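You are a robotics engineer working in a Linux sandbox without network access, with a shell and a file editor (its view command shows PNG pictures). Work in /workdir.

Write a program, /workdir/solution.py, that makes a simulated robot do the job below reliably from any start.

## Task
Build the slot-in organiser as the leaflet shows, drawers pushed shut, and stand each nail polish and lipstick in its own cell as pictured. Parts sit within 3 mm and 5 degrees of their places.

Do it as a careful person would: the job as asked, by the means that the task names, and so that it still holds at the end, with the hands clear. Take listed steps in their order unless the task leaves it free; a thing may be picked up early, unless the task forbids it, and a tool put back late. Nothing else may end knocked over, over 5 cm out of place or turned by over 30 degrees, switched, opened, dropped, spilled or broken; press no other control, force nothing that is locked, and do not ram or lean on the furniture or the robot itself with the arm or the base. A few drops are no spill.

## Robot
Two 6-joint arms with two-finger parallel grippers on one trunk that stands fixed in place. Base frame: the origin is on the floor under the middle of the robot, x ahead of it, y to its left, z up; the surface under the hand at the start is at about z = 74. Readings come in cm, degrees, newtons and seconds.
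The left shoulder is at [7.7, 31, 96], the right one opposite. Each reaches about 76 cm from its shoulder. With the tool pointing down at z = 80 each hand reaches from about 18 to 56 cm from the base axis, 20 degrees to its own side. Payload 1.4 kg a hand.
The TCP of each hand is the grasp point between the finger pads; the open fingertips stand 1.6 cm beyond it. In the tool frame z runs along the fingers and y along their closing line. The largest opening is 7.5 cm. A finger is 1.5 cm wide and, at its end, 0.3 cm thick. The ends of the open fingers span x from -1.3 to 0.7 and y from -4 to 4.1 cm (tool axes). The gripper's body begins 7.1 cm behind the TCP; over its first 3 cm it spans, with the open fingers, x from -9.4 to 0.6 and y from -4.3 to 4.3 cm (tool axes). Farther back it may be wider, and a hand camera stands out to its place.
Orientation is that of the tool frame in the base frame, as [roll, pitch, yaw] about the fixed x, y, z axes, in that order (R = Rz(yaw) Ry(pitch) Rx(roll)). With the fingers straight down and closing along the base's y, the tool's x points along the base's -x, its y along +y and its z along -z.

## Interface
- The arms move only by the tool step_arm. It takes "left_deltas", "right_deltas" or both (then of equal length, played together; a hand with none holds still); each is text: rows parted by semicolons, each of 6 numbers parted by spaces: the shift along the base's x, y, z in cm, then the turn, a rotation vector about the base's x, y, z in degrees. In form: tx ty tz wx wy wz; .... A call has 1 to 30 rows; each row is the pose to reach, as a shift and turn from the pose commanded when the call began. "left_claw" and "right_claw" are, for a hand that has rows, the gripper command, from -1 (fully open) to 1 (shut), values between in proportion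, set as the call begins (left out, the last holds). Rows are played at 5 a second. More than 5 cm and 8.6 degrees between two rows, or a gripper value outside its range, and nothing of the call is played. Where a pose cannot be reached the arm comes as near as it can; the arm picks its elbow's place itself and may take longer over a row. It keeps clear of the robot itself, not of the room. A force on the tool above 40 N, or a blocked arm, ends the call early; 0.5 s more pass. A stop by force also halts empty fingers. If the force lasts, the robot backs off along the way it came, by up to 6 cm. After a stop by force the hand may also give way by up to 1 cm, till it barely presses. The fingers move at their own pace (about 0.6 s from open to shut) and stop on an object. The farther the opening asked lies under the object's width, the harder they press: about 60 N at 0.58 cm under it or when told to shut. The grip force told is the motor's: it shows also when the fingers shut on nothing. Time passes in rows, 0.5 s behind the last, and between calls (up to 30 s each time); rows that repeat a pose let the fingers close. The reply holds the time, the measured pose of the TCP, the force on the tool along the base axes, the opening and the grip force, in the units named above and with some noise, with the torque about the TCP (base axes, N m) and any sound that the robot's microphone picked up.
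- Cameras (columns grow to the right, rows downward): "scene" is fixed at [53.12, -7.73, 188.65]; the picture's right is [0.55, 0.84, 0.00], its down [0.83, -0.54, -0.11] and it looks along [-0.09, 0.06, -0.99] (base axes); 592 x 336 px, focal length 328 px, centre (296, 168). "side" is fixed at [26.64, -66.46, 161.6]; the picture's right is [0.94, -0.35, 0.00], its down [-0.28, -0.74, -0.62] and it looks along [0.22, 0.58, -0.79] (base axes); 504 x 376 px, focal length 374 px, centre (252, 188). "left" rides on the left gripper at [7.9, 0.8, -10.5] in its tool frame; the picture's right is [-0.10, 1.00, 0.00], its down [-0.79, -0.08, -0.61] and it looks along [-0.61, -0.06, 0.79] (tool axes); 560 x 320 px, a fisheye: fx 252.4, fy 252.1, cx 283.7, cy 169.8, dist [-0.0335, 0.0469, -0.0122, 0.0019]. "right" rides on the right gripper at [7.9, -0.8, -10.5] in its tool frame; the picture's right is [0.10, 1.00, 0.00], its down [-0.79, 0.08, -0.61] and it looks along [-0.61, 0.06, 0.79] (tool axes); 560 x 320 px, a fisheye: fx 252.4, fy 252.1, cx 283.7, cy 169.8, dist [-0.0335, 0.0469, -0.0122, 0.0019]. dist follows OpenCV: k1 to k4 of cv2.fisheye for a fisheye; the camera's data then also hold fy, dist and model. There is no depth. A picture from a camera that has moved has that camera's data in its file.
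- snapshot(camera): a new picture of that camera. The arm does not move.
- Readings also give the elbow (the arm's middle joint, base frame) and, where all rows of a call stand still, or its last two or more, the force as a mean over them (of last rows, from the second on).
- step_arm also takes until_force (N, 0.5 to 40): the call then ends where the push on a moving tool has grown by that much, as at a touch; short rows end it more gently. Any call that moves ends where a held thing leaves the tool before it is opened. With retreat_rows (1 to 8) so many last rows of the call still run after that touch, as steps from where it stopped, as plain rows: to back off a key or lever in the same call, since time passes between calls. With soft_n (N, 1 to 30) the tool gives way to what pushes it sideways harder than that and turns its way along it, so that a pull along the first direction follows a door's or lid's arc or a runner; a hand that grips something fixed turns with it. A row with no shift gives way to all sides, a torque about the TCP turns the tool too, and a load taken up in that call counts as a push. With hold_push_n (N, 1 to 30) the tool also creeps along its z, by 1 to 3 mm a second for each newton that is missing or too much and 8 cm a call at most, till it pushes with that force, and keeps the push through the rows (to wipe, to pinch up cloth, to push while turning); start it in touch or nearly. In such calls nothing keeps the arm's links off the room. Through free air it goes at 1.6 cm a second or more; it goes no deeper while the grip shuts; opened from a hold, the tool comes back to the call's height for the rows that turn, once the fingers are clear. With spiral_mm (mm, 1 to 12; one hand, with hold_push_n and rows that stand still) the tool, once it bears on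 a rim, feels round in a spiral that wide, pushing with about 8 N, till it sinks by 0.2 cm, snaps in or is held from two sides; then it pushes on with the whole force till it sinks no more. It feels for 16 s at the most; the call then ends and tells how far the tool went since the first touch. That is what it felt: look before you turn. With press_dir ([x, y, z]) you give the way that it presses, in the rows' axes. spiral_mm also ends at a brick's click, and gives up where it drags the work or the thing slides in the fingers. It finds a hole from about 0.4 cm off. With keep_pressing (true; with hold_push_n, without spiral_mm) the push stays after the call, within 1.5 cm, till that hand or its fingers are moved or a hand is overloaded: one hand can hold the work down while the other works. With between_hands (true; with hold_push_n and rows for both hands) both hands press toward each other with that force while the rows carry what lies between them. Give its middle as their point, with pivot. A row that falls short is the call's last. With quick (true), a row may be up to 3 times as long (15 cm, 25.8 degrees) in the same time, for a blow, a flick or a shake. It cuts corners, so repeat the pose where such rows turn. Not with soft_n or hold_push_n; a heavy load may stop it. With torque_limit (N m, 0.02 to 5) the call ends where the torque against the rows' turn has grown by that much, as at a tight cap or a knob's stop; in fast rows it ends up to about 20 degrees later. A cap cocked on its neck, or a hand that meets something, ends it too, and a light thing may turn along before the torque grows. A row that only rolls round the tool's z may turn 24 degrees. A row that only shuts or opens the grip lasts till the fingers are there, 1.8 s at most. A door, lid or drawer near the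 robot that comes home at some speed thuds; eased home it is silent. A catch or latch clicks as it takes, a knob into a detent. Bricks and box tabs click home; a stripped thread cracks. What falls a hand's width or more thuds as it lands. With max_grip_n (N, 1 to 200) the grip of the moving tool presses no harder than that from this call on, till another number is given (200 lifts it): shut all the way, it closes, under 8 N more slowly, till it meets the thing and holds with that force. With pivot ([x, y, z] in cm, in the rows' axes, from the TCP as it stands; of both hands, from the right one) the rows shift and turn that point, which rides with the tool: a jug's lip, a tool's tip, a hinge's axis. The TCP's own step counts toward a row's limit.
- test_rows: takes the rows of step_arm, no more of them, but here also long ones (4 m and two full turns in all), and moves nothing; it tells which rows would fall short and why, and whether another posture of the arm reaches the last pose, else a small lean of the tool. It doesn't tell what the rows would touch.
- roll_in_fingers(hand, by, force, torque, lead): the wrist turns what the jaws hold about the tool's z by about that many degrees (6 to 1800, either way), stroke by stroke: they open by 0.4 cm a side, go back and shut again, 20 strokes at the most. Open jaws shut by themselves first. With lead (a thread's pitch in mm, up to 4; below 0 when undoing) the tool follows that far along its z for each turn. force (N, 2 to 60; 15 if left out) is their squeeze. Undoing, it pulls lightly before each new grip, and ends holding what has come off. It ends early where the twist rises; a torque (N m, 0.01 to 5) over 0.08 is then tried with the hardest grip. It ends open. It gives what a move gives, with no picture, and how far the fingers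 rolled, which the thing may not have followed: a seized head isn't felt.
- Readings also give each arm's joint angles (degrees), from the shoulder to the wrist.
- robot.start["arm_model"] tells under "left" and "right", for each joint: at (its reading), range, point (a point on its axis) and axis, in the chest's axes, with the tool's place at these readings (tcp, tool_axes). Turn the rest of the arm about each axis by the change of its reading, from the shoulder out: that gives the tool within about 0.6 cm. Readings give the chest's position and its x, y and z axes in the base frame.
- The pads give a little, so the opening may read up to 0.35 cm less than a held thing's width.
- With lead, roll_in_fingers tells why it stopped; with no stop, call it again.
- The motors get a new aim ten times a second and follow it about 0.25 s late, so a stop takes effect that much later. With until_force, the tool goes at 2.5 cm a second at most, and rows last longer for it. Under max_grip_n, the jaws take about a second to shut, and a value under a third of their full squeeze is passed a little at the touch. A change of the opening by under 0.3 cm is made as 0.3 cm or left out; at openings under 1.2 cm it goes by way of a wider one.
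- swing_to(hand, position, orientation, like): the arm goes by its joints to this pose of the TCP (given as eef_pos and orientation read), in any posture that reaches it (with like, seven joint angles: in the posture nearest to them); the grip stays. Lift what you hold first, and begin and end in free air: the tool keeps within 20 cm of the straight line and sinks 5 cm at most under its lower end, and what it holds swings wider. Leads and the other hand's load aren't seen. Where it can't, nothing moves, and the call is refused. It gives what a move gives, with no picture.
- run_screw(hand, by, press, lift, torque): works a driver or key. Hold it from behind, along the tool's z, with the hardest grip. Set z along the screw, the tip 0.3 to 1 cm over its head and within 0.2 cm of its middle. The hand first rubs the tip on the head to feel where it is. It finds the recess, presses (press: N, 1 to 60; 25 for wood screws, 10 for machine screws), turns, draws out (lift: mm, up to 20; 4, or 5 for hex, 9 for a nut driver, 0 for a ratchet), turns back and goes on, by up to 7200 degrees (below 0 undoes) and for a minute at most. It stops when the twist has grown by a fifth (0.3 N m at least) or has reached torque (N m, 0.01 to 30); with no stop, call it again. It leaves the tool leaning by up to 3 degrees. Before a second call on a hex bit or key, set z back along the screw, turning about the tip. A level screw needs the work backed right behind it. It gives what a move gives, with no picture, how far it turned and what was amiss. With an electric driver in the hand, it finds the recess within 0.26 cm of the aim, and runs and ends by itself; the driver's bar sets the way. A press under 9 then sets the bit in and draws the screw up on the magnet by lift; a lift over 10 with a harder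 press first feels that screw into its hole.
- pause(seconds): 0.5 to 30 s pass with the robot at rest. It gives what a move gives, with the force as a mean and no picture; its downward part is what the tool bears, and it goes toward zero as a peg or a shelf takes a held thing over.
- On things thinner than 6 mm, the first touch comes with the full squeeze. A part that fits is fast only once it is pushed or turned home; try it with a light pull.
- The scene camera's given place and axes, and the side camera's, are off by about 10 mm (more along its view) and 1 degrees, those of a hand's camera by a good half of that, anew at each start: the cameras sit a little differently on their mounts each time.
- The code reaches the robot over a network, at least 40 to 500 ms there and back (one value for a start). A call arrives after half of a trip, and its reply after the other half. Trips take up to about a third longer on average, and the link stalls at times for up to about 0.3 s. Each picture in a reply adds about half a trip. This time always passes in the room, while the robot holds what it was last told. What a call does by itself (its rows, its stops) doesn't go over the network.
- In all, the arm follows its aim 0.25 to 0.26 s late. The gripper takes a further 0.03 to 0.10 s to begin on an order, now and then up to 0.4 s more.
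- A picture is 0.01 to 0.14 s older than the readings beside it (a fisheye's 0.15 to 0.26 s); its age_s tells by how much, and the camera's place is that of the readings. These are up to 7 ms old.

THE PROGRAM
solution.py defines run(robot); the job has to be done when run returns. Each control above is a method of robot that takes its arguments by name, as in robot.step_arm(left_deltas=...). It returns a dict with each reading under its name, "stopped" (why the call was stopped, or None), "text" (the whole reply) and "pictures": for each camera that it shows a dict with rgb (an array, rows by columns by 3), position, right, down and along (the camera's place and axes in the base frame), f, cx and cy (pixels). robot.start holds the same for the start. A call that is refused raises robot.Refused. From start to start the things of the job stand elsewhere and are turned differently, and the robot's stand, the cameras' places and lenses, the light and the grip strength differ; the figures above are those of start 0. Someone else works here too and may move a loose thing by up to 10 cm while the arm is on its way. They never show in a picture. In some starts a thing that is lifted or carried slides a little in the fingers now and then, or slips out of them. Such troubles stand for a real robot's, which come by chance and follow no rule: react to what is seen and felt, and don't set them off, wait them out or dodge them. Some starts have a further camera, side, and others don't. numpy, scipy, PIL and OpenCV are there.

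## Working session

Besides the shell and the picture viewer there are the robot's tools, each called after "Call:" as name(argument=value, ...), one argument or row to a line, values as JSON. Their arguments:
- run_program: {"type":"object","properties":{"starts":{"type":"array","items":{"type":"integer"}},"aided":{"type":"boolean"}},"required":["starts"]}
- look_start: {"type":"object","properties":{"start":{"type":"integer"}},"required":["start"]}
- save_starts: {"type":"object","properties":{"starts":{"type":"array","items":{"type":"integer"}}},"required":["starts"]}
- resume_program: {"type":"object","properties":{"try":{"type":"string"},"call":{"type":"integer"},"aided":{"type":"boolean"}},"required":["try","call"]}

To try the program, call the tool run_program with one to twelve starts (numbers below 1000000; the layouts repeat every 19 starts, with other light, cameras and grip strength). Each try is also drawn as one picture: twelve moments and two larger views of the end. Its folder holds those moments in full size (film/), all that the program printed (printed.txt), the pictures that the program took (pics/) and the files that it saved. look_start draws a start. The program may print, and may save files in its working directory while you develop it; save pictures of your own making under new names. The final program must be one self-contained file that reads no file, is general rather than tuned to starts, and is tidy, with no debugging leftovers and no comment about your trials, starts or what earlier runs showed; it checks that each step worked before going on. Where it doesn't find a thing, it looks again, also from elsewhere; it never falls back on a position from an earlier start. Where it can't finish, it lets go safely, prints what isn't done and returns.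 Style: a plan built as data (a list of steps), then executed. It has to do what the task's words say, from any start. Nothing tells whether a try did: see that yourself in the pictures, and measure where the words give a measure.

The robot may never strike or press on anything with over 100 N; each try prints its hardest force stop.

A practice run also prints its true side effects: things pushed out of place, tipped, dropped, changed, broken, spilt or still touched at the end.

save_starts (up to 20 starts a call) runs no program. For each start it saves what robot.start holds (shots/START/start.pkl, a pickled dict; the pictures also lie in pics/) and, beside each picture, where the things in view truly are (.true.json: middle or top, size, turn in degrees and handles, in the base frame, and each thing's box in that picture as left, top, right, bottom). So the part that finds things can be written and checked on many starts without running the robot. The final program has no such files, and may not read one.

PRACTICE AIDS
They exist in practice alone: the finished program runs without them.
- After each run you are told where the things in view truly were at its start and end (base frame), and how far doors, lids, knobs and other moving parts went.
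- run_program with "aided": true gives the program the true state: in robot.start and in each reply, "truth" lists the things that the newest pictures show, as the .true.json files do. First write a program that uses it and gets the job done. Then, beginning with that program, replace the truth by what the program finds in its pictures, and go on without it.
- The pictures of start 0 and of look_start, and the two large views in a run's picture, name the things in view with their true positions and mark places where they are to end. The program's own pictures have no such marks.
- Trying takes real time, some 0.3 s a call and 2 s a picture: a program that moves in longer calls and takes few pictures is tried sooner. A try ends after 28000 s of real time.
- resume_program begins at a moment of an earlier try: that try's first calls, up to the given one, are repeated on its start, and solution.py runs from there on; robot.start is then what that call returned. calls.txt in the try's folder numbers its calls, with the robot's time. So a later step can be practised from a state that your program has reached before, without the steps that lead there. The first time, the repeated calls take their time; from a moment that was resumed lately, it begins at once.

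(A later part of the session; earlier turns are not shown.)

```bash
cd /workdir && cat src/60_world.py src/65_find.py
```

```text
# ----------------------------------------------------------------------------------------------
# What is known of the room, and the robot's moves and looks in it
# ----------------------------------------------------------------------------------------------

TABLE, LONGEST_ROW = 74.0, (4.8, 8.3)
DENSITY = {"wood": 0.65, "white": 1.15, "rose": 1.0}


class Failed(Exception):
    """A step that did not work out."""


class Thing:
    """A part: loose in the room, or riding at a pose on a hand or on the base."""

    def __init__(self, name, shape):
        self.name, self.shape = name, shape
        self.on, self.at, self.spread = None, None, np.zeros(6)
        self.pivot = np.eye(4)
        self.support, self.pieces, self.attempts = 0.0, 0.0, 0
        low, high = shape.hull
        self.middle = (low + high) / 2
        self.weight = DENSITY.get(shape.material, 0.8) * np.prod(np.diff(shape.boxes, axis=1), -1).sum() / 100
        self.balls = np.vstack([self._filled(b) for b in ([shape.hull] if isinstance(shape, Solid) else shape.boxes)])

    @staticmethod
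    def _filled(b):
        radius = min(0.75, (b[1] - b[0]).min() / 2)
        marks = [np.linspace(low + radius, high - radius, math.ceil((high - low - 2 * radius) / 1.6 - 1e-6) + 1)
                 for low, high in b.T]
        return np.array([(*point, radius) for point in itertools.product(*marks)])

    @property
    def T(self):
        return self.at if self.on is None else self.on.T @ self.at

    @property
    def centre(self):
        return apply(self.T, self.middle)

    def put(self, on, at, spread, pivot=None):
        self.on, self.at, self.spread = on, np.array(at), np.array(spread, float)
        self.pivot = np.eye(4) if pivot is None else pivot


def gaps_to_boxes(balls, T, boxes):
    """The distance from each ball to the boxes of something that stands at T."""
    points = apply(inv(T), balls[:, :3])[:, None]
    beyond = np.maximum(boxes[:, 0] - points, points - boxes[:, 1])
    distance = np.linalg.norm(np.maximum(beyond, 0), axis=-1) + np.minimum(beyond.max(-1), 0)
    return distance.min(1) - balls[:, 3]


def gaps_to_balls(a, b):
    return (cdist(a[:, :3], b[:, :3]) - b[:, 3]).min(1) - a[:, 3]


class World:
    def __init__(self, robot):
        self.robot = robot
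        self.left, self.right = self.arms = [Arm(name, robot.start) for name in ("left", "right")]
        self.things = {name: Thing(name, shape) for name, shape in SHAPES.items()}
        self.fixtures, self.top, self.tints, self.scene_shift = [], None, {}, np.zeros(3)
        self.site, self.rack_home, self.rack_near, self.kept_free = None, None, None, np.zeros((0, 4))

    def __getitem__(self, name):
        return self.things[name]

    def other(self, arm):
        return self.left if arm is self.right else self.right

    def known(self):
        return [thing for thing in self.things.values() if thing.at is not None]

    def trays(self):
        return [thing for thing in self.known() if thing.shape in (TRAY, RACK)]

    def small(self):
        """The bottles and drawers that stand about."""
        return [thing for thing in self.known() if thing.on is None and thing.name in POLISHES + LIPSTICKS + DRAWERS]

    def near(self, point, count=6, reach=22.0):
        """The things that stand next to a point."""
        things = [thing for thing in self.known() if not isinstance(thing.on, Arm)]
        far = {thing: gaps_to_boxes(np.r_[point, 0][None], thing.T, thing.shape.hull[None])[0] for thing in things}
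        return [thing for thing in sorted(things, key=far.get)[:count] if far[thing] < reach]

    def floor(self, point):
        """The height of what a thing stands on at a point."""
        on_tray = any((np.abs(apply(inv(tray.T), point)[:2]) < tray.shape.hull[1, :2]).all() for tray in self.trays())
        return TABLE + TRAY_FLOOR * on_tray

    def on_table(self, points):
        """How far points lie inside the table's edge."""
        return -(points[..., :2] @ self.top[:, :2].T + self.top[:, 2]).max(-1)

    def play(self, arm, readings, push=(0, 0, 0), spot=(0, 0, 0), rest=0, claw=None, nudges=()):
        """Takes a hand through readings, one for each row, while its push changes to the one given; nudges add
        to the push row by row."""
        shares = np.r_[np.minimum(1, np.arange(1, len(readings) + 1) / min(len(readings), 5)), np.ones(rest)][:, None]
        pushes, spots = arm.push + shares * (push - arm.push), arm.spot + shares * (spot - arm.spot)
        pushes[:len(nudges)] += np.reshape(nudges, (-1, 3))
        rows = [arm.sent]
        for T in map(arm.command, list(readings) + [readings[-1]] * rest, pushes, spots):
            count = 1 + int(max(np.array(apart(rows[-1], T)) / LONGEST_ROW))
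            rows += [blend(rows[-1], T, (k + 1) / count) for k in range(count)]
        arm.push, arm.spot, arm.aim = np.array(push, float), np.array(spot, float), readings[-1]
        for first in range(1, len(rows), 30):
            self._send(arm, rows[first:first + 30], claw)

    def _send(self, arm, rows, claw):
        deltas = [np.r_[T[:3, 3] - arm.sent[:3, 3], rotvec(T[:3, :3] @ arm.sent[:3, :3].T)] for T in rows]
        arguments = {arm.name + "_deltas": ";".join(" ".join(f"{v:.4f}" for v in row) for row in deltas)}
        if claw is not None:
            arguments[arm.name + "_claw"] = claw
        reply = self.robot.step_arm(**arguments)
        for each in self.arms:
            each.take(reply)
        arm.sent = rows[-1]
        if reply["stopped"] or "as far as the arm can" in reply["text"]:
            arm.aim, arm.push, arm.trim = arm.read.copy(), np.zeros(3), np.zeros(3)
            arm.sent = arm.read.copy() if reply["stopped"] else arm.command(arm.read, arm.push, arm.spot)
            raise Failed(reply["stopped"] or f"the {arm.name} arm could not go on")

    def move(self, arm, poses, pace=1.0, turning=4.0, rest=2, **pushing):
        """Moves a hand through true poses, on straight lines."""
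        self.play(arm, paced(arm.aim, [arm.reading(T) for T in poses], pace, turning), rest=rest, **pushing)

    def glide(self, arm, poses, pace=1.0, turning=4.0):
        """Moves a hand through free air, and learns by how much it misses its aim."""
        self.move(arm, poses, pace, turning, rest=3)
        arm.trim = np.clip(arm.trim + 0.5 * (arm.aim[:3, 3] - arm.read[:3, 3]), -1, 1)

    def relax(self, arm):
        """Lets a hand stay where it has got to, without pushing."""
        self.play(arm, [blend(arm.aim, arm.read, share) for share in (0.5, 1)], rest=1)

    def grip(self, arm, opening):
        """Sets the fingers to an opening; at 0 they shut on what is between them."""
        if not opening or abs(opening - arm.opening) > 0.3:
            claw = float(np.clip(1 - 2 * opening / 7.55, -1, 1))
            self.play(arm, [arm.aim], arm.push, arm.spot, rest=1 if opening > arm.opening else 3, claw=claw)

    def picture(self, camera, balance=False):
        picture = Picture(self.robot.snapshot(camera=camera)["pictures"][camera])
        if balance:
            self.tints.setdefault(camera, []).extend(table_tint(picture))
        if self.tints.get(camera):
            picture.rgb /= np.median(self.tints[camera], 0)
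        return picture

    def calibrate(self, arm, pictures):
        """Finds where a hand's camera sits, from the outline of its fingers at given openings."""
        node, tool, fit = Node(arm.given_mount), Node(np.eye(4)), Fit()
        fit.tie(node, None, arm.given_mount, [0.55, 0.55, 0.55, 0.45, 0.45, 0.45])
        for picture, opening in pictures:
            fit.see(Body(picture, node), [Body(Fingers(opening), tool)])
        fit.sweep(40).sweep(10).refine()
        arm.mount = node.T
        return fit.support()[0] > 0.8

    def gaps(self, balls, but=()):
        """For each ball the distance (up to 5) to the table, the fixtures and the things that no hand holds."""
        least = np.minimum(balls[:, 2] - balls[:, 3] - TABLE, 5.0)
        for thing in self.known() + self.fixtures:
            if thing not in but and not isinstance(thing.on, Arm):
                T = thing.T
                close = gaps_to_boxes(balls, T, thing.shape.hull[None]) < least
                least[close] = np.minimum(least[close], gaps_to_boxes(balls[close], T, thing.shape.boxes))
        return least

    def room(self, poses, balls, but=()):
        """The least gap that balls riding on each of many poses leave to what stands about."""
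        points = np.swapaxes(poses[:, :3, :3] @ balls[:, :3].T, 1, 2) + poses[:, None, :3, 3]
        every = np.c_[points.reshape(-1, 3), np.tile(balls[:, 3], len(poses))]
        return self.gaps(every, but).reshape(len(poses), len(balls)).min(1)

    def look(self, arms, things, balance=False):
        """Takes a picture with each of these hands and fits the hands and these things to them."""
        return Sight(self, {arm: self.hand_picture(arm, balance) for arm in arms}, things).fit()

    def hand_picture(self, arm, balance=False):
        picture = self.picture(arm.name, balance)
        arm.read = picture.T @ inv(arm.given_mount)
        return picture


class Sight:
    """Pictures of the hands' cameras taken at one moment, and what they tell about hands and things."""

    def __init__(self, world, pictures, things):
        self.world, self.things = world, [thing for thing in things if thing.at is not None]
        self.nodes = {each: Node(each.T) for each in world.arms + world.known()}
        self.views = {arm: Body(picture, self.nodes[arm], arm.mount) for arm, picture in pictures.items()}
        self.bodies = {thing: Body(thing.shape, self.nodes[thing]) for thing in world.known()}
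        near = [thing for thing in world.known() if thing not in self.things
                and any(np.linalg.norm(thing.centre - other.centre) < 22 for other in self.things)]
        self.screens = [self.bodies[thing] for thing in near]
        self.screens += [Body(Gripper(arm.opening), self.nodes[arm]) for arm in world.arms]
        self.last, self.shown = None, {}

    def _see(self, fit, arms, things):
        rest = [self.bodies[thing] for thing in self.things if thing not in things]
        for arm in arms:
            fit.see(self.views[arm], [self.bodies[thing] for thing in things], rest + self.screens)
        return fit

    def _carry(self, parent):
        for thing in self.bodies:
            if thing.on is parent:
                self.nodes[thing].T = self.nodes[parent].T @ thing.at
                self._carry(thing)

    def _tie(self, fit, thing):
        fit.tie(self.nodes[thing], self.nodes.get(thing.on), thing.at, thing.spread, thing.pivot)

    def fit(self):
        """Sweeps for each hand, then for each uncertain thing, refines all together and takes the result over."""
        standing = [thing for thing in self.things if not isinstance(thing.on, Arm)]
        loose = min([thing.spread[:2].max() for thing in standing if thing.on is None], default=0.0)
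        for arm in self.views:
            spread = arm.spread() + rotated(np.diag([loose, loose, 0, 0, 0, loose * 2]) ** 2, arm.read[:3, :3].T)
            size = math.sqrt(np.diag(spread) @ [1, 1, 1, 0.1, 0.1, 0.1] / 3)
            if size > 0.1:
                fit = Fit()
                fit.tie(self.nodes[arm], None, arm.T, spread)
                self._see(fit, [arm], standing).sweep(min(45, round(8 + 30 * size)))
                self._carry(arm)
        for thing in self.things:
            size = thing.spread[:3].max() + 0.1 * thing.spread[3:].max()
            if size > 0.35 and (isinstance(thing.on, Arm) or len(self.things) > 1):
                fit = Fit()
                self._tie(fit, thing)
                self._see(fit, self.views, [thing]).sweep(min(30, round(6 + 20 * size)), 600)
                self._carry(thing)
        return self.settle()

    def settle(self):
        self.last = fit = Fit()
        for arm in self.views:
            fit.tie(self.nodes[arm], None, arm.T, arm.spread())
        for thing in self.things:
            self._tie(fit, thing)
        self._see(fit, self.views, self.things).refine()
        for thing in self.things:
            thing.support, thing.pieces = fit.support(self.bodies[thing])
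        for thing in reversed(self.things):
            group = [each for each in self.things if each is thing or each.on is thing]
            pieces = sum(each.pieces for each in group)
            self.shown[thing] = (sum(each.support * each.pieces for each in group) / max(pieces, 1e-6), pieces)
        return self

    def sure(self, thing, support=0.55, pieces=15):
        """Whether a thing, with what it carries, showed where it was fitted."""
        return self.shown[thing][0] > support and self.shown[thing][1] > pieces

    def adopt(self):
        """Takes over the hands, and the things that were well seen."""
        for arm, view in self.views.items():
            if any(support > 0.55 and pieces > 15 for support, pieces in
                   [self.last.support(self.bodies[thing], view) for thing in self.things if thing.on is not arm]):
                arm.learn(self.nodes[arm].T, self.last.doubt(self.nodes[arm]))
        for thing in filter(self.sure, self.things):
            node = self.nodes[thing]
            thing.at = node.T if thing.on is None else inv(self.nodes[thing.on].T) @ node.T
            if thing.on is None:
                left = np.sqrt(np.diag(self.last.doubt(node)))
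                thing.spread = np.minimum(thing.spread, np.maximum(left, [0.1, 0.1, 0.03, 0.1, 0.1, 0.4]))
        return self


# ----------------------------------------------------------------------------------------------
# Finding things in a whole picture
# ----------------------------------------------------------------------------------------------

WORK_AREA = box(20, 85, -80, 70, 0, 0)[:, :2]
TABLE_COLOUR = np.array([138.0, 150.0, 147.0], np.float32)


def table_tint(picture):
    """How the table's colour in a picture differs from its true one; nothing if little of the table shows."""
    spots = apply(inv(picture.T), list(itertools.product(range(38, 80), range(-70, 70), [TABLE])))
    pixels = picture.project(spots)
    colours = picture.colours(pixels[picture.inside(pixels) & (spots[:, 2] > 1)])
    colours = colours[(colours.max(1) > 80) & (colours[:, 0] < 1.15 * colours[:, 1])]
    if len(colours) < 500:
        return []
    usual = np.median(colours, 0)
    for _ in range(6):
        ratio = np.log((colours + 1) / (usual + 1))
        level = ratio.mean(1)
        weight = np.exp(-((ratio - level[:, None]) ** 2).sum(1) / 0.06**2 - (level / 0.35) ** 2) + 1e-9
        usual = weight @ colours / weight.sum()
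    return [(usual / TABLE_COLOUR).astype(np.float32)]


def disc(radius):
    return cv2.getStructuringElement(cv2.MORPH_ELLIPSE, (2 * radius + 1,) * 2)


class Search:
    """One picture taken from a known place, and the parts of it that are hidden or already accounted for."""

    def __init__(self, world, picture, T):
        self.world, self.picture, self.T, self.back = world, picture, T, inv(T)
        self.view = Body(picture, Node(T))
        self.pixels = np.stack(np.meshgrid(*map(np.arange, picture.size)), -1)
        ground = self.ground(self.pixels, TABLE + 2)[..., :2]
        self.area = picture.inside(self.pixels, 1) & ((ground > WORK_AREA[0]) & (ground < WORK_AREA[1])).all(-1)
        self.screens = [Body(Gripper(arm.opening), Node(arm.T)) for arm in world.arms]
        self.hidden, self.taken = ~picture.inside(self.pixels, 1), np.zeros(self.area.shape, bool)
        for arm, screen in zip(world.arms, self.screens):
            for lump in screen.what.lumps:
                self.hidden |= self.mask(apply(arm.T, lump.points), 2)
            for ball in arm.balls(arm.T, arm.opening):
                if ball[3] > 2 and np.linalg.norm(ball[:3] - T[:3, 3]) > 18:
                    self.hidden |= self.mask(ball[:3] + 0.75 * ball[3] * corners(box(-1, 1, -1, 1, -1, 1)))

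    def ground(self, pixels, height):
        """Where the rays of pixels meet a level plane."""
        rays = self.picture.rays(pixels) @ self.T[:3, :3].T
        return self.T[:3, 3] + rays * (height - self.T[2, 3]) / np.minimum(rays[..., 2:], -0.05)

    def figure(self, points):
        """The outline, in pixels, of the convex body round points of the room."""
        P = apply(self.back, points)
        if self.picture.fisheye:
            P = ((P[:, None] + P) / 2).reshape(-1, 3)
        P = P[P[:, 2] > 0.5]
        return cv2.convexHull(self.picture.project(P).astype(np.float32))[:, 0] if len(P) > 2 else None

    def mask(self, points, wider=0):
        mask, figure = np.zeros(self.area.shape, np.uint8), self.figure(points)
        if figure is not None:
            cv2.fillConvexPoly(mask, np.rint(np.clip(figure, -3000, 3000)).astype(np.int32), 1)
        return cv2.dilate(mask, disc(wider)) > 0

    def claim(self, thing):
        points = thing.shape.skin if isinstance(thing.shape, Round) else corners(thing.shape.hull)
        if thing in self.world.fixtures:
            points = (thing.shape.skin - thing.middle) * (0.8, 0.8, 0.6) + thing.middle
            points = points[ConvexHull(points).vertices]
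        self.taken |= self.mask(apply(thing.T, points), 1)

    def from_above(self, image, height):
        """An image of the picture laid out on a level plane: one cell for each centimetre of x and y."""
        spots = np.stack(np.meshgrid(np.arange(100), np.arange(200) - 100, [height], indexing="ij"), -1)[:, :, 0]
        P = apply(self.back, spots)
        pixels = self.picture.project(P)
        shown = self.picture.inside(pixels, 1) & (P[..., 2] > 1)
        return np.uint8(shown & (self.picture.colours(pixels, np.float32(image * ~self.hidden)) > 0.5))

    def table(self):
        """The cells of the table that show bare."""
        bare = cv2.morphologyEx(self.from_above(likeness("table", self.picture.rgb), TABLE), cv2.MORPH_OPEN, disc(1))
        patches, count = ndimage.label(bare)
        large = 1 + np.flatnonzero(ndimage.sum(bare, patches, range(1, count + 1)) > 150)
        return np.argwhere(np.isin(patches, large)) - (0, 100)

    def fixtures(self):
        """Boxes round the large pale things on the table."""
        rgb = self.picture.rgb
        pale = (rgb.max(-1) > 100) & (likeness("table", rgb) < 0.3) & (likeness("wood", rgb) < 0.6) & ~self.taken
        cells = self.from_above(pale & (likeness("rose", rgb) < 0.5), TABLE + 3)
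        cells *= self.world.on_table(np.moveaxis(np.indices(cells.shape), 0, -1) - (0, 100)) > 2
        cells = cv2.morphologyEx(cv2.morphologyEx(cells, cv2.MORPH_OPEN, disc(1)), cv2.MORPH_CLOSE, disc(2))
        found = []
        for outline in cv2.findContours(cells, cv2.RETR_EXTERNAL, cv2.CHAIN_APPROX_SIMPLE)[0]:
            if cv2.contourArea(outline) > 150:
                filled = np.argwhere(cv2.fillConvexPoly(np.zeros_like(cells), cv2.convexHull(outline), 1)) - (0, 100)
                strips = [filled[filled[:, 0] // 3 == row] for row in np.unique(filled[:, 0] // 3)]
                boxes = [np.c_[[strip.min(0) - 0.5, strip.max(0) + 0.5], [0, 11]] for strip in strips]
                found.append(Thing("fixture", Solid("white", boxes, spacing=9)))
                found[-1].put(None, shift(z=TABLE), np.zeros(6))
        return found

    def guesses(self, thing, stances):
        """Poses at which the thing's figure fills a patch of its colour, the best first, with their merits."""
        unknown = self.hidden | self.taken
        like = seeds = np.float32(likeness(thing.shape.material, self.picture.rgb) * ~unknown)
        if thing.shape.material == "dark":
            like = np.float32((1 - likeness("table", self.picture.rgb)) * ~unknown)
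        inner = np.where(unknown, np.float32(0.4), like)
        patches, _ = ndimage.label(ndimage.binary_dilation((seeds > 0.5) & self.area))
        found = []
        for index, place in enumerate(ndimage.find_objects(patches), 1):
            patch = self.pixels[place][(patches[place] == index) & (seeds[place] > 0.5)]
            for stance, yaws in stances:
                found += self._laid(thing, stance, yaws, patch, inner, like)
        return sorted(found, key=lambda guess: -guess[0])

    def _laid(self, thing, stance, yaws, patch, inner, like):
        middle = apply(stance, thing.shape.skin.mean(0))
        centre = self.ground(patch.mean(0), TABLE + middle[2])
        rim = max(2, round(0.8 * self.picture.f[0] / np.linalg.norm(centre - self.T[:3, 3])))
        found = []
        for yaw in yaws:
            T = flat(*centre, yaw) @ pose(-middle) @ stance
            figure = self.figure(apply(T, thing.shape.skin))
            if figure is None or not 0.15 < len(patch) / (cv2.contourArea(figure) + 1) < 8:
                continue
            corner = np.floor(figure.min(0)).astype(int) - rim
            size = np.ceil(figure.max(0)).astype(int) + rim + 1 - corner
            stencil = np.zeros(size[::-1], np.uint8)
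            cv2.fillConvexPoly(stencil, np.rint((figure - corner) * 16).astype(np.int32), 1, shift=4)
            ring = cv2.dilate(stencil, disc(rim)) - stencil
            play = np.abs(np.ptp(patch, axis=0) - np.ptp(figure, axis=0)).astype(int) // 2 + 2 * rim + size // 6
            merit = 0
            for image, kernel, sign in ((inner, cv2.erode(stencil, np.ones((2, 2))), 1), (like, ring, -1)):
                window = cv2.warpAffine(image, np.c_[np.eye(2), play - corner], tuple((size + 2 * play).tolist()))
                merit += sign * cv2.matchTemplate(window, np.float32(kernel / max(1, kernel.sum())), cv2.TM_CCORR)
            _, best, _, at = cv2.minMaxLoc(merit)
            found.append((best, pose(self.ground(patch.mean(0) + at - play, centre[2]) - centre) @ T))
        return found

    def fitted(self, thing, T):
        """A resting pose drawn onto the picture's edges, and the share of its edges that the picture bears out."""
        if thing.shape.material != "dark":
            middle = apply(T, thing.middle)
            rise = self.world.floor(middle) - TABLE
            T = pose((middle - self.T[:3, 3]) * rise / (middle[2] - self.T[2, 3])) @ T
        node, fit = Node(T), Fit()
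        fit.tie(node, None, T, [0.6, 0.6, 0.02, 0.1, 0.1, 5], pose(thing.middle, T[:3, :3].T))
        fit.see(self.view, [Body(thing.shape, node)], self.screens)
        fit.sweep(8, 300).refine()
        return node.T, fit.support()[0]

    def find(self, thing, stances, near=None, within=1e3):
        """The best pose for a thing with its merit (2 at best), or None."""
        tried = []
        for merit, T in self.guesses(thing, stances):
            if merit < 0.3 or len(tried) > 3:
                break
            close = near is None or np.linalg.norm(apply(T, thing.middle)[:2] - near[:2]) < within
            if close and all(max(apart(T, U) / np.array([2, 25])) > 1 for _, U, _ in tried):
                fitted, support = self.fitted(thing, T)
                tried.append((merit + support, T, fitted))
        return max(tried, key=lambda each: each[0])[::2] if tried else None

    def share(self, material, thing):
        """Where the pixels of a material lie that show on a tray, in the tray's axes."""
        shown = self.mask(apply(thing.T, thing.shape.skin)) & ~self.hidden & (likeness(material, self.picture.rgb) > 0.5)
        return apply(inv(thing.T), self.ground(self.pixels[shown], TABLE + 3))

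    def sample(self, thing, T, points):
        """The colours at points of a thing that stands at T, or None if they are mostly out of sight."""
        P = apply(self.back @ T, points)
        pixels = self.picture.project(P)
        shown = self.picture.inside(pixels) & (P[:, 2] > 1) & ~thing.shape.hides(apply(inv(T), self.T[:3, 3]), points)
        shown &= self.picture.colours(pixels, np.float32(self.hidden)) < 0.1
        for other in self.world.near(T[:3, 3]):
            if other is not thing:
                shown &= ~other.shape.hides(apply(inv(other.T), self.T[:3, 3]), apply(inv(other.T) @ T, points))
        return self.picture.colours(pixels[shown]) if shown.mean() > 0.3 else None

    def facing(self, thing, T):
        """How well the picture agrees that a thing faces as it does at T, by its knob, label or groove; 0 if these
        are out of sight."""
        along = np.linspace(-1, 1, 20)[:, None] * (1, 0, 0)
        if thing.shape is DRAWER:
            mark, plain = 0.4 * along + (0, -4.5, 2.92), 0.5 * along + 2.2 * np.sign(along) + (0, -4.5, 2.92)
        elif thing.shape is DECK:
            mark, plain = 2.6 * along + (0, -4.72, 2.3), 1.5 * along + 5.5 * np.sign(along) + (0, -4.72, 2.3)
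        else:
            mark, plain = (8 * along + (0, y, BASE_TOP + 0.02) for y in (GROOVE_Y, GROOVE_Y + 1.2))
        mark, plain = self.sample(thing, T, mark), self.sample(thing, T, plain)
        if mark is None or plain is None:
            return 0.0
        if thing.shape is DRAWER:
            return likeness("wood", mark).mean() - likeness("wood", plain).mean() - 0.2
        return 0.85 - np.median(mark[:, 0]) / np.median(plain[:, 0])
```

```bash
cd /workdir && cat src/70_grasp.py src/72_motion.py src/75_survey.py src/80_strokes.py
```

```text
# ----------------------------------------------------------------------------------------------
# Ways to hold each kind of part
# ----------------------------------------------------------------------------------------------


def grasp(point, yaw=0.0, lean=0.0, slant=0.0):
    """The tool's pose with the fingertips at a point. At yaw 0 the fingers close along y; they lean in the plane
    of their pads and slant out of it."""
    return pose(point) @ turn(z=yaw) @ turn(x=slant) @ turn(y=lean) @ DOWN @ shift(z=-TIP)


class Grasps:
    """The grasps of one kind of part. Each spot is (point, yaw, cost); turns are those that leave the part alike."""

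    def __init__(self, shape, spots, width, opening, slant=0, turns=(0,), ease=1.0):
        self.width, self.opening = width, opening
        bulk = hand_balls(opening)[hand_balls(opening)[:, 3] > 1]
        rows = [(point, yaw + flip, lean, cost + (lean / 18) ** 2)
                for point, yaw, cost in spots for flip in (0, 180)[:1 + (len(turns) < 3)] for lean in range(-40, 41, 5)]
        rows = [row for row in rows if gaps_to_boxes(moved(grasp(*row[:3]), bulk), np.eye(4), shape.boxes).min() > 0.6]
        slants = np.linspace(-slant, slant, 9 if slant else 1)
        self.points, self.costs = np.array([row[0] for row in rows]), np.array([row[3] for row in rows])
        self.held = np.array([grasp(*row[:3]) for row in rows])
        self.taken = np.array([[grasp(*row[:3], angle) for angle in slants] for row in rows])
        self.slant_costs = (slants / 7) ** 2 / ease
        self.turns = np.array([turn(z=angle) for angle in turns])


def along_top(xs, z):
    return [((x, 0, z), 0, 0.15 * abs(x)) for x in xs]


BOTH_WAYS, ALL_ROUND = (0, 180), range(0, 360, 15)
GRASPS = {shape: Grasps(shape, *ways) for shape, *ways in [
    (BACK, along_top((-6, -3, 0, 3, 6), 4.0), 0.6, 2.4, 12, BOTH_WAYS),
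    (SIDE, along_top((-2.5, 0, 1.2), 4.0), 0.6, 2.4, 12),
    (LONG, along_top((-6.5, -2.2, 2.2, 6.5), 1.8), 0.4, 2.0, 12, BOTH_WAYS),
    (SHORT, along_top((-2.1, 2.1), 1.9), 0.4, 2.0, 12, BOTH_WAYS),
    (DECK, [((x, -4.3, 1.7), 0, 0.4 * abs(x)) for x in (-2.2, 0, 2.2)], 0.8, 2.8, 36, (0,), 6),
    (DRAWER, [((0, -3.17, 3.15), 0, 0)], 0.3, 2.4, 24, (0,), 3),
    (BASE, [((0, y, BASE_TOP), 90, 0.1 * abs(y)) for y in (-3.5, -0.7, 2.2)], 0.4, 2.0, 16),
    (RACK, [((0, RAILS["middle divider"][2], TRAY_FLOOR), 0, 0)], 1.4, 3.0, 16),
    *[(SHAPES[name], [((0, 0, 5.8), 0, 0)], 1.48, 3.6, 0, ALL_ROUND) for name in POLISHES],
    *[(SHAPES[name], [((0, 0, 5.2), 0, 0)], 2.2, 4.0, 0, ALL_ROUND) for name in LIPSTICKS]]}

# A way to carry a part: the arm, the grasp, and the part's turn and the slant as it is taken and its turn as it is set.
Hold = collections.namedtuple("Hold", "cost arm index take slant give")


def strain(arm, poses, lift=0.0):
    """How much it costs an arm to be at true poses, and above them by a lift; infinite where it cannot."""
    slack = arm.slack(arm.reading(poses))
    if lift:
        slack = np.minimum(slack, arm.slack(arm.reading(shift(z=lift) @ poses)))
    return np.where(slack > 0.7, 2.0 / np.maximum(slack, 0.1) ** 2, np.inf)


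def taking(arm, shape, T):
    """The costs of taking a part that stands at one pose or many, by turn, grasp and slant."""
    ways = GRASPS[shape]
    return strain(arm, T[..., None, None, None, :, :] @ (ways.turns[:, None, None] @ ways.taken), 2) + ways.slant_costs


def giving(arm, shape, frames, offsets):
    """The costs of bringing a part to each offset from one frame or many, by turn and grasp."""
    ways = GRASPS[shape]
    held = ways.turns[:, None] @ ways.held
    return np.max([strain(arm, frames[..., None, None, :, :] @ (at @ held)) for at in offsets], 0)


def crowding(world, costs, poses, opening, but):
    """Adds to finite costs for a hand that comes close to other things; infinite where it touches them."""
    costs, finite = costs.copy(), np.isfinite(costs)
    if finite.any():
        gap = world.room(poses[finite], hand_balls(opening), but)
        costs[finite] += np.where(gap > 0.1, 0.8 / np.maximum(gap, 0.1), np.inf)
    return costs


def choose(world, thing, frame, offsets, but=(), arms=None):
    """The best way to carry a thing from where it stands through offsets from a frame, or None."""
    ways, holds, but = GRASPS[thing.shape], [], [thing, *but]
    for arm in arms or world.arms:
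        take, give = taking(arm, thing.shape, thing.T), giving(arm, thing.shape, frame, offsets)
        rough = take.min((0, 2)) + give.min(0) + ways.costs
        idle = np.argsort(rough)[min(40, np.isfinite(rough).sum()):]
        take[:, idle], give[:, idle] = np.inf, np.inf
        take = crowding(world, take, thing.T @ ways.turns[:, None, None] @ ways.taken, ways.opening, but)
        give = crowding(world, give, frame @ offsets[-1] @ ways.turns[:, None] @ ways.held, ways.width + 1.2, but)
        total = take.min((0, 2)) + give.min(0) + ways.costs
        index = np.argmin(total)
        turned, slant = np.unravel_index(np.argmin(take[:, index]), take[:, index].shape)
        holds.append(Hold(total[index], arm, index, ways.turns[turned], slant, ways.turns[np.argmin(give[:, index])]))
    best = min(holds, key=lambda hold: hold.cost)
    return best if np.isfinite(best.cost) else None


# ----------------------------------------------------------------------------------------------
# Ways through the room, and places to look from
# ----------------------------------------------------------------------------------------------

LIFTS = sorted(itertools.product((0, 4, 8, 13, 19), repeat=2), key=sum)
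ARMS_APART = 6.0
AIMS = np.array([turn(z=bearing) @ turn(y=tilt) @ turn(z=roll) @ DOWN for bearing in range(0, 360, 20)
                 for tilt in (10, 25, 40, 55, 70, 82) for roll in range(0, 360, 30)])


class NoWay(Failed):
    """A move that was not begun, for want of a clear way."""


def by_joints(arm, waypoints):
    """True poses, a few degrees of the joints apart, through some waypoints."""
    joints = [np.clip(arm.solve(arm.reading(T))[0], *LIMITS.T) for T in waypoints]
    poses = []
    for a, b in zip(joints, joints[1:]):
        count = math.ceil(np.abs((b - a) / (3, 3, 3, 5, 5, 8)).max() - 1e-3)
        poses += [arm.true(arm.links(q)[0]) for q in np.linspace(a, b, count + 1)[1:]]
    return poses or [waypoints[-1]]


def between_arms(world, arm, poses):
    """The gap to the other arm at each pose."""
    other = world.other(arm)
    balls = other.laden(other.T)
    return np.array([gaps_to_balls(arm.laden(T), balls).min() for T in poses])


def route(world, arm, goal, alone):
    """The lowest way to a pose that keeps well clear of everything, or else the clearest; None if all touch."""
    def gaps(poses):
        gap = world.gaps(np.vstack([arm.laden(T) for T in poses])).reshape(len(poses), -1).min(1)
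        return gap if alone else np.minimum(gap, between_arms(world, arm, poses) - ARMS_APART + 2.5)

    def raised(T, height):
        return arm.within_reach(shift(z=height) @ T) if height else T

    start, best = arm.true(arm.aim), (-np.inf, None)
    ends = gaps([start, goal])
    tucked = np.r_[arm.solve(arm.aim)[0][0] / 2 + arm.solve(goal)[0][0] / 2, REST[1:]]
    ways = [[raised(start, up), raised(goal, down)] for up, down in LIFTS]
    ways += [[raised(start, lift), arm.true(arm.links(tucked)[0]), raised(goal, lift)] for lift in (0, 5, 12)]
    for way in ways:
        poses = by_joints(arm, [start, *way, goal])
        gone = cdist([T[:3, 3] for T in poses], [start[:3, 3], goal[:3, 3]])
        gap, wanted = gaps(poses), np.minimum(2.5, (ends + 0.3 * gone).min(1)) - 0.25
        if (gap > np.minimum(0.4, wanted)).all() and (gap - wanted).min() > best[0]:
            best = ((gap - wanted).min(), poses)
        if best[0] > 0:
            break
    return best[1]


def travel(world, arm, goal):
    """Takes a hand to a pose by a clear way; an empty other hand makes room."""
    other = world.other(arm)
    poses = route(world, arm, goal, alone=not other.holds and not resting(other))
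    if poses and not other.holds and between_arms(world, arm, poses).min() < ARMS_APART:
        rest(world, other)
    if not poses:
        raise NoWay(f"no clear way for the {arm.name} hand")
    arm.trim *= 0.5
    world.move(arm, poses, 3.0, 7.0, rest=3)


def resting(arm):
    return np.abs(arm.joints - REST).max() < 5


def rest(world, arm):
    if not resting(arm):
        poses = route(world, arm, arm.true(arm.links(REST)[0]), alone=False)
        if not poses:
            raise NoWay(f"no clear way back for the {arm.name} hand")
        world.move(arm, poses, 3.0, 7.0, rest=2)


def vantages(world, arm, points, far=24.0, height=50.0, across=None, spare=()):
    """Poses, with their costs, from which a hand's camera sees points from about this far and this many degrees
    above, if it can along a level direction, and that leave room for the other hand at some spare poses."""
    target, other, hand = points.mean(0), world.other(arm), hand_balls(OPEN)
    poses = np.vstack([pose(target) @ AIMS @ shift(0.45 * d - 7.9, 0, 10.5 - 0.89 * d)
                       for d in far + np.array([-3, 2, 8, 15])])
    sight, joints = target - (poses @ arm.mount)[:, :3, 3], arm.solve(poses)[0]
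    distance = np.linalg.norm(sight, axis=1)
    costs = strain(arm, poses) + np.abs(distance - far) / 6 + np.abs(joints[:, 5] - arm.joints[5]) / 200
    costs += ((np.arcsin(-sight[:, 2] / distance) / RAD - height) / 20) ** 2 + np.maximum(joints[:, 0] - 45, 0) / 10
    if across is not None:
        costs += 2.5 * (1 - np.abs(unit(sight[:, :2]) @ unit(across[:2])))
    screens = [(thing.shape, thing.T) for thing in world.near(target, 10)]
    order, busy, found = np.argsort(costs)[:np.isfinite(costs).sum()], np.zeros((0, 4)), []
    if other.holds or len(spare):
        screens.append((Gripper(other.opening), other.T))
        busy = np.vstack([other.laden(T) for T in [other.T, *spare]])
        for ball in hand[hand[:, 3] > 2]:
            spots = np.c_[poses[order, :3, :3] @ ball[:3] + poses[order, :3, 3], np.full(len(order), ball[3])]
            order = order[gaps_to_balls(spots, busy) > ARMS_APART + 0.5]
    for k in order[:400][world.room(poses[order[:400]], hand) > 3]:
        if len(found) < 60 and not (len(busy) and gaps_to_balls(arm.balls(poses[k], OPEN), busy).min() < ARMS_APART + 0.5):
            eye = (poses[k] @ arm.mount)[:3, 3]
            hidden = np.any([shape.hides(apply(inv(T), eye), apply(inv(T), points)) for shape, T in screens], 0)
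            found.append((costs[k] + 5 * np.mean(hidden), arm, poses[k]))
    return found


def look_from(world, arms, points, **wishes):
    """Takes the hand that does it best to a place from which it sees points."""
    places, tried = [place for arm in arms for place in vantages(world, arm, points, **wishes)], []
    for _, arm, T in sorted(places, key=lambda place: place[0]):
        if len(tried) < 6 and all(apart(T, U)[0] > 6 for U in tried):
            tried.append(T)
            try:
                travel(world, arm, T)
            except NoWay:
                continue
            if not arm.holds:
                world.grip(arm, OPEN)
            return arm
    raise NoWay("there is no place to look from")


# ----------------------------------------------------------------------------------------------
# Finding the things
# ----------------------------------------------------------------------------------------------

ROUGH = np.array([1.2, 1.2, 0.05, 0.2, 0.2, 4.0])
FOUND = 1.0


def stances(thing):
    """The ways in which a thing may rest, each with the yaws at which its outline differs."""
    if isinstance(thing.shape, Round):
        return [(np.eye(4), [0])]
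    return [(np.eye(4), range(0, 90 if thing.shape is DRAWER else 180, 10))]


def top_points(thing):
    return apply(thing.T, corners(thing.shape.hull)[1::2] * (1.02, 1.02, 1.05))


def searching(world, picture, T, but=()):
    """A search in which the things already known are accounted for."""
    search = Search(world, picture, T)
    for thing in world.known() + world.fixtures:
        if thing not in but and thing.shape not in (TRAY, RACK):
            search.claim(thing)
    return search


def pick_out(search, thing, least=FOUND, **where):
    """Looks for a thing in a picture, and takes over its pose if it shows well enough."""
    merit, T = search.find(thing, stances(thing), **where) or (0, None)
    if merit > least:
        thing.put(None, T, ROUGH)
        search.claim(thing)
    return merit > least


def alike(thing, T):
    """The poses at which a thing has the same outline as at T."""
    middle, steps = ((0, 0.79, 0), 90) if thing.shape is DRAWER else ((0, 0, 0), 180)
    return [T @ about(middle, (0, 0, angle)) for angle in range(0, 360, steps)]


def read_scene(world):
    """Finds the table, the trays, what else stands there and the parts in the fixed camera's picture."""
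    picture = world.picture("scene", balance=True)
    search, rack, tray = Search(world, picture, picture.T), world["rack"], world["tray"]
    world.top = ConvexHull(search.table()).equations
    if not (pick_out(search, rack, 0.6) and pick_out(search, tray, 0.6)):
        raise Failed("the trays are not to be seen")
    if len(search.share("wood", rack)) > len(search.share("wood", tray)):
        rack.at, tray.at = tray.at, rack.at
    if np.sum(search.share("white", rack)[:, 1]) < 0:
        rack.at = rack.at @ turn(z=180)
    for name, (_, x, y) in RAILS.items():
        world[name].put(rack, shift(x, y, TRAY_FLOOR), [0.3, 0.15, 0.03, 2.0, 0.2, 0.5])
    world.fixtures = search.fixtures()
    search = searching(world, picture, picture.T, but=[world[name] for name in RAILS])
    pick_out(search, world["deck"], near=tray.centre, within=20)
    for thing in world.things.values():
        if thing.at is None:
            pick_out(search, thing)


def inspect(world, thing, height=52):
    """Looks at a thing whose place is roughly known with a hand's camera, and finds where and which way round it
    stands. Gives the search in that picture, or None if the thing does not show there."""
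    far, before = 22 + 0.4 * np.ptp(thing.shape.hull, axis=0).max(), thing.at
    arm = look_from(world, [arm for arm in world.arms if not arm.holds], top_points(thing), far=far, height=height,
                    across=thing.T[:3, 1] if thing.shape is DECK else None)
    picture, riders = world.hand_picture(arm, balance=True), [other for other in world.known() if other.on is thing]
    search = Search(world, picture, arm.T @ arm.mount)
    for other in world.known():
        if other is not thing and other.shape is thing.shape:
            search.claim(other)
    ways = [(np.eye(4), yaw_of(before) + np.arange(-20, 21, 5))] if riders else stances(thing)
    found, sights = search.find(thing, ways, near=thing.centre, within=14), []
    for T in [before] + [min(alike(thing, T), key=lambda each: apart(each, before)[1]) for T in (found or ())[1:]]:
        thing.put(None, T, ROUGH)
        sight = Sight(world, {arm: picture}, [thing] + riders).fit()
        sights.append((sight.last.support()[0], T, sight))
    _, thing.at, sight = max(sights, key=lambda each: each[0])
    if thing.shape in (BASE, DECK, DRAWER) and not riders:
        search, poses = Search(world, picture, sight.views[arm].T), alike(thing, sight.nodes[thing].T)
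        marks = np.array([search.facing(thing, T) for T in poses])
        if marks.max() < 0.08 and np.sort(marks)[-2] > -0.08:
            thing.at = before
            return None
        sight.nodes[thing].T = thing.at = poses[np.argmax(marks)]
    earlier = min(alike(thing, before), key=lambda each: apart(each, thing.at)[1])
    if (np.array(apart(earlier, thing.at)) < (5, 10)).all():
        thing.put(None, earlier, ROUGH / (1, 1, 1, 1, 1, 4))
    if not sight.settle().settle().adopt().sure(thing):
        thing.put(None, before, ROUGH)
        return None
    return searching(world, picture, arm.T @ arm.mount)


def survey(world):
    """Sets up the cameras and finds every part."""
    for arm in world.arms:
        if not world.calibrate(arm, [(arm.lens, arm.opening)]):
            world.calibrate(arm, [(world.picture(arm.name), arm.opening)])
        world.move(arm, by_joints(arm, [arm.T, arm.links(REST)[0]]), 3.0, 7.0)
    read_scene(world)
    seen, shifts = [], []
    for thing in map(world.things.get, ["rack", "deck", "base"] + DRAWERS):
        before = thing.centre
        search = inspect(world, thing) or inspect(world, thing, 35) or inspect(world, thing, 70)
        if not search:
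            raise Failed(f"the {thing.name} is not where it was seen")
        seen.append(thing)
        shifts.append((thing.centre - before + world.scene_shift) * (1, 1, 0))
        change, world.scene_shift = np.median(shifts, 0) - world.scene_shift, np.median(shifts, 0)
        world.top[:, 2] -= world.top[:, :2] @ change[:2]
        for other in world.known() + world.fixtures:
            if other not in seen and other.on is None:
                other.at = pose(change) @ other.at
        for other in world.things.values():
            if other.at is None and pick_out(search, other):
                seen.append(other)
    missing = [thing.name for thing in world.things.values() if thing.at is None]
    if missing:
        raise Failed("not found: " + ", ".join(missing))


# ----------------------------------------------------------------------------------------------
# How each part is worked into its place. Poses, pushes (N) and spots are in the axes of that place.
# ----------------------------------------------------------------------------------------------

# The part goes to a pose and pushes there at one of its spots, while it is shaken by so much along and about its
# axes; afterwards that spot has to lie under a height. The first stroke of each list is in free air.
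Stroke = collections.namedtuple("Stroke", "at push spot rows shake under",
                                defaults=((0, 0, 0), (0, 0, 0), 5, (0, 0, 0, 0, 0, 0), np.inf))


def back_panel_strokes(end, face):
    """A lower corner finds the groove, slides to its end, and the rest of the edge follows it down."""
    corner = np.array([10.1 * end, 0.3 * face, 0])
    tilted, pitched = about(corner, (-6 * face, 4 * end, 0)), about(corner, (0, 4 * end, 0))
    return [Stroke(shift(-0.45 * end, -0.3 * face, 1.5) @ tilted),
            Stroke(shift(-0.45 * end, -0.3 * face, 0.7) @ tilted, (0, 0, -1.2), corner),
            Stroke(shift(-0.45 * end, 0.15 * face, 0.4) @ tilted, (0, 1.2 * face, -1.2), corner, 8),
            Stroke(shift(-0.2 * end, 0, 0.1) @ pitched, (1.0 * end, 0, -1.2), corner, 6, under=0.55),
            Stroke(shift(0.1 * end, 0, 0) @ about(corner, (0, 2.6 * end, 0)), (1.2 * end, 0, -1.5), corner, 6),
            Stroke(shift(0.1 * end, 0, 0), (1.2 * end, 0, -3), (0, 0, 0), 12, (0, 0, 0, 2, 0, 1)),
            Stroke(np.eye(4), (0, 0, -5), (0, 0, 0), 10, (0.1, 0, 0, 1, 0, 0.5))]


def side_panel_strokes(end, face):
    """The panel's body finds the back panel's slot, sinks to its floor, and slides forward till its own slot drops
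    over the back panel."""
    joint = np.array([GROOVE_Y - SIDE_Y, 0, 0])
    edge = np.array([2.6, 0.3 * face, 0])
    rolled, pitched = about(edge, (-6 * face, 0, 0)), about(joint, (0, 8, 0))
    return [Stroke(shift(1.0, -0.3 * face, 6.7) @ rolled),
            Stroke(shift(1.0, -0.3 * face, 6.0) @ rolled, (0, 0, -1.0), edge),
            Stroke(shift(1.0, 0.15 * face, 5.8) @ rolled, (0, 1.2 * face, -1.0), edge, 8),
            Stroke(shift(1.0, 0, 5.3), (0, 0, -1.0), edge, 10, (0, 0.15, 0, 1.5, 0, 1), under=5.7),
            Stroke(shift(0.9, 0, 2.9) @ pitched, (0, 0, -0.8), joint, 8, under=3.4),
            Stroke(shift(-0.35, 0, 2.8) @ pitched, (-0.8, 0, -0.8), joint, 14),
            Stroke(shift(0, 0, 2.3), (0, 0, -1.0), joint, 14, (0.1, 0.15, 0, 1.5, 0, 0), under=2.7),
            Stroke(shift(0, 0, 0.7), (0, 0, -1.2), (0, 0, 0), 10, (0, 0, 0, 1, 1, 0), under=1.3),
            Stroke(np.eye(4), (0, 0, -1.2), (0, 0, 0), 24, (0.15, 0, 0, 1, 1, 2.5)),
            Stroke(np.eye(4), (0, 0, -5), (0, 0, 0), 8, (0, 0, 0, 0.7, 0.7, 0.5))]


def deck_strokes(end, face):
    """The front tips of the side panels find their grooves one after the other, and the grooves' ends; then the
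    deck comes down on the back panel."""
    tip, front = np.array([GROOVE_X * end, -4.4, 0]), np.array([0, -4.4, 0])
    tilted, pitched = about(tip, (4, 4 * end, 0)), about(front, (4, 0, 0))
    return [Stroke(shift(0.3 * end, -0.5, 1.3) @ tilted),
            Stroke(shift(0.3 * end, -0.5, 0.45) @ tilted, (0, 0, -1.2), tip),
            Stroke(shift(-0.25 * end, -0.5, 0.3) @ tilted, (-1.2 * end, 0, -1.2), tip, 10),
            Stroke(shift(0, -0.5, 0.15) @ pitched, (0, 0, -1.5), front, 20, (0.2, 0, 0, 0, 0, 0)),
            Stroke(shift(0, 0.1, 0.1) @ pitched, (0, 1.2, -1.2), front, 10),
            Stroke(np.eye(4), (0, 0.5, -2), (0, 2, 0), 24, (0, 0.2, 0, 0, 0, 0.7)),
            Stroke(np.eye(4), (0, 0, -5), (0, 1, 0), 10, (0.1, 0.1, 0, 1, 0.7, 0.4))]


def long_divider_strokes(end, face):
    """One end dips into the well and finds its notch from inside; then the other end is shaken into its own."""
    tip = np.array([8.85 * end, 0, 0])
    pitched = about(tip, (0, 6 * end, 0))
    return [Stroke(shift(-0.8 * end, 0, 3.0) @ pitched),
            Stroke(shift(-0.8 * end, 0, 1.4) @ pitched),
            Stroke(shift(0.05 * end, 0, 1.4) @ pitched, (1.2 * end, 0, 0), tip + UP, 20, (0, 0.3, 0, 0, 0, 0)),
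            Stroke(shift(0.05 * end, 0, 1.4), (1.5 * end, 0, -1), tip, 24, (0, 0, 0, 0, 0, 2)),
            Stroke(np.eye(4), (0, 0, -1.5), (0, 0, 0), 10, (0, 0, 0, 2, 1, 0.5)),
            Stroke(np.eye(4), (0, 0, -5), (0, 0, 0), 6)]


def short_divider_strokes(end, face):
    """The divider's body finds the long divider's slot; one end dips and finds its notch, and the other follows."""
    edge, tip = np.array([0.9 * end, 0.2 * face, 0]), np.array([4.15 * end, 0, 0])
    rolled, pitched = about(edge, (-7 * face, 0, 0)), about(edge, (0, 8 * end, 0))
    return [Stroke(shift(-0.9 * end, -0.2 * face, 3.7) @ rolled),
            Stroke(shift(-0.9 * end, -0.2 * face, 2.9) @ rolled, (0, 0, -1.2), edge),
            Stroke(shift(-0.9 * end, 0.15 * face, 2.7) @ rolled, (0, 1.2 * face, -1.2), edge, 8),
            Stroke(shift(-0.9 * end, 0, 2.1) @ pitched, (0, 0, -1.2), edge, 10, (0, 0.15, 0, 1.5, 0, 1), under=2.7),
            Stroke(shift(0, 0, 2.1) @ pitched, (1.2 * end, 0, 0), tip + UP, 20, (0, 0, 0, 0, 0, 3)),
            Stroke(shift(0, 0, 1.3), (1.0 * end, 0, -1.2), (0, 0, 0), 14, (0, 0, 0, 1.5, 0, 1.5)),
            Stroke(shift(0, 0, 0.5), (0, 0, -1.2), (0, 0, 0), 16, (0.2, 0, 0, 1.5, 1.5, 0)),
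            Stroke(np.eye(4), (0, 0, -5), (0, 0, 0), 8, (0, 0, 0, 1, 1, 1))]


def drawer_strokes(end, face):
    """The drawer's rear edge is set on the base's lip, and the drawer slides in as far as the fingers allow."""
    heel = np.array([0, 4.9, 0])
    raised = about(heel, (6, 0, 0))
    return [Stroke(shift(0, -10.3, 0.7) @ raised),
            Stroke(shift(0, -9.0, 0.45) @ raised),
            Stroke(shift(0, -8.9, -0.05) @ raised, (0, 0, -0.8), heel),
            Stroke(shift(0, -8.6, -0.05), (0, 0.5, -0.8), heel),
            Stroke(shift(0, -7.4, -0.05), (0, 0.7, -0.5), heel, 18, (0.25, 0, 0, 0, 0, 0)),
            Stroke(shift(0, -3.2, 0), (0, 0.5, 0), heel, 14, (0, 0, 0, 0, 0, 1))]


def bottle_strokes(end, face):
    return [Stroke(shift(z=3.8)), Stroke(shift(z=0.3), rows=8), Stroke(np.eye(4), (0, 0, -1))]


STROKES = {BACK: back_panel_strokes, SIDE: side_panel_strokes, DECK: deck_strokes, LONG: long_divider_strokes,
           SHORT: short_divider_strokes, DRAWER: drawer_strokes,
           **{SHAPES[name]: bottle_strokes for name in POLISHES + LIPSTICKS}}


def stations(shape):
    """Where a part is, untilted, at the first and at the last of its strokes."""
    strokes = STROKES[shape](0, 0)
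    return [pose(strokes[0].at[:3, 3]), strokes[-1].at]


def place_on_base(name):
    parent, at = PLACES[name]
    return at if parent == "base" else place_on_base(parent) @ at
```

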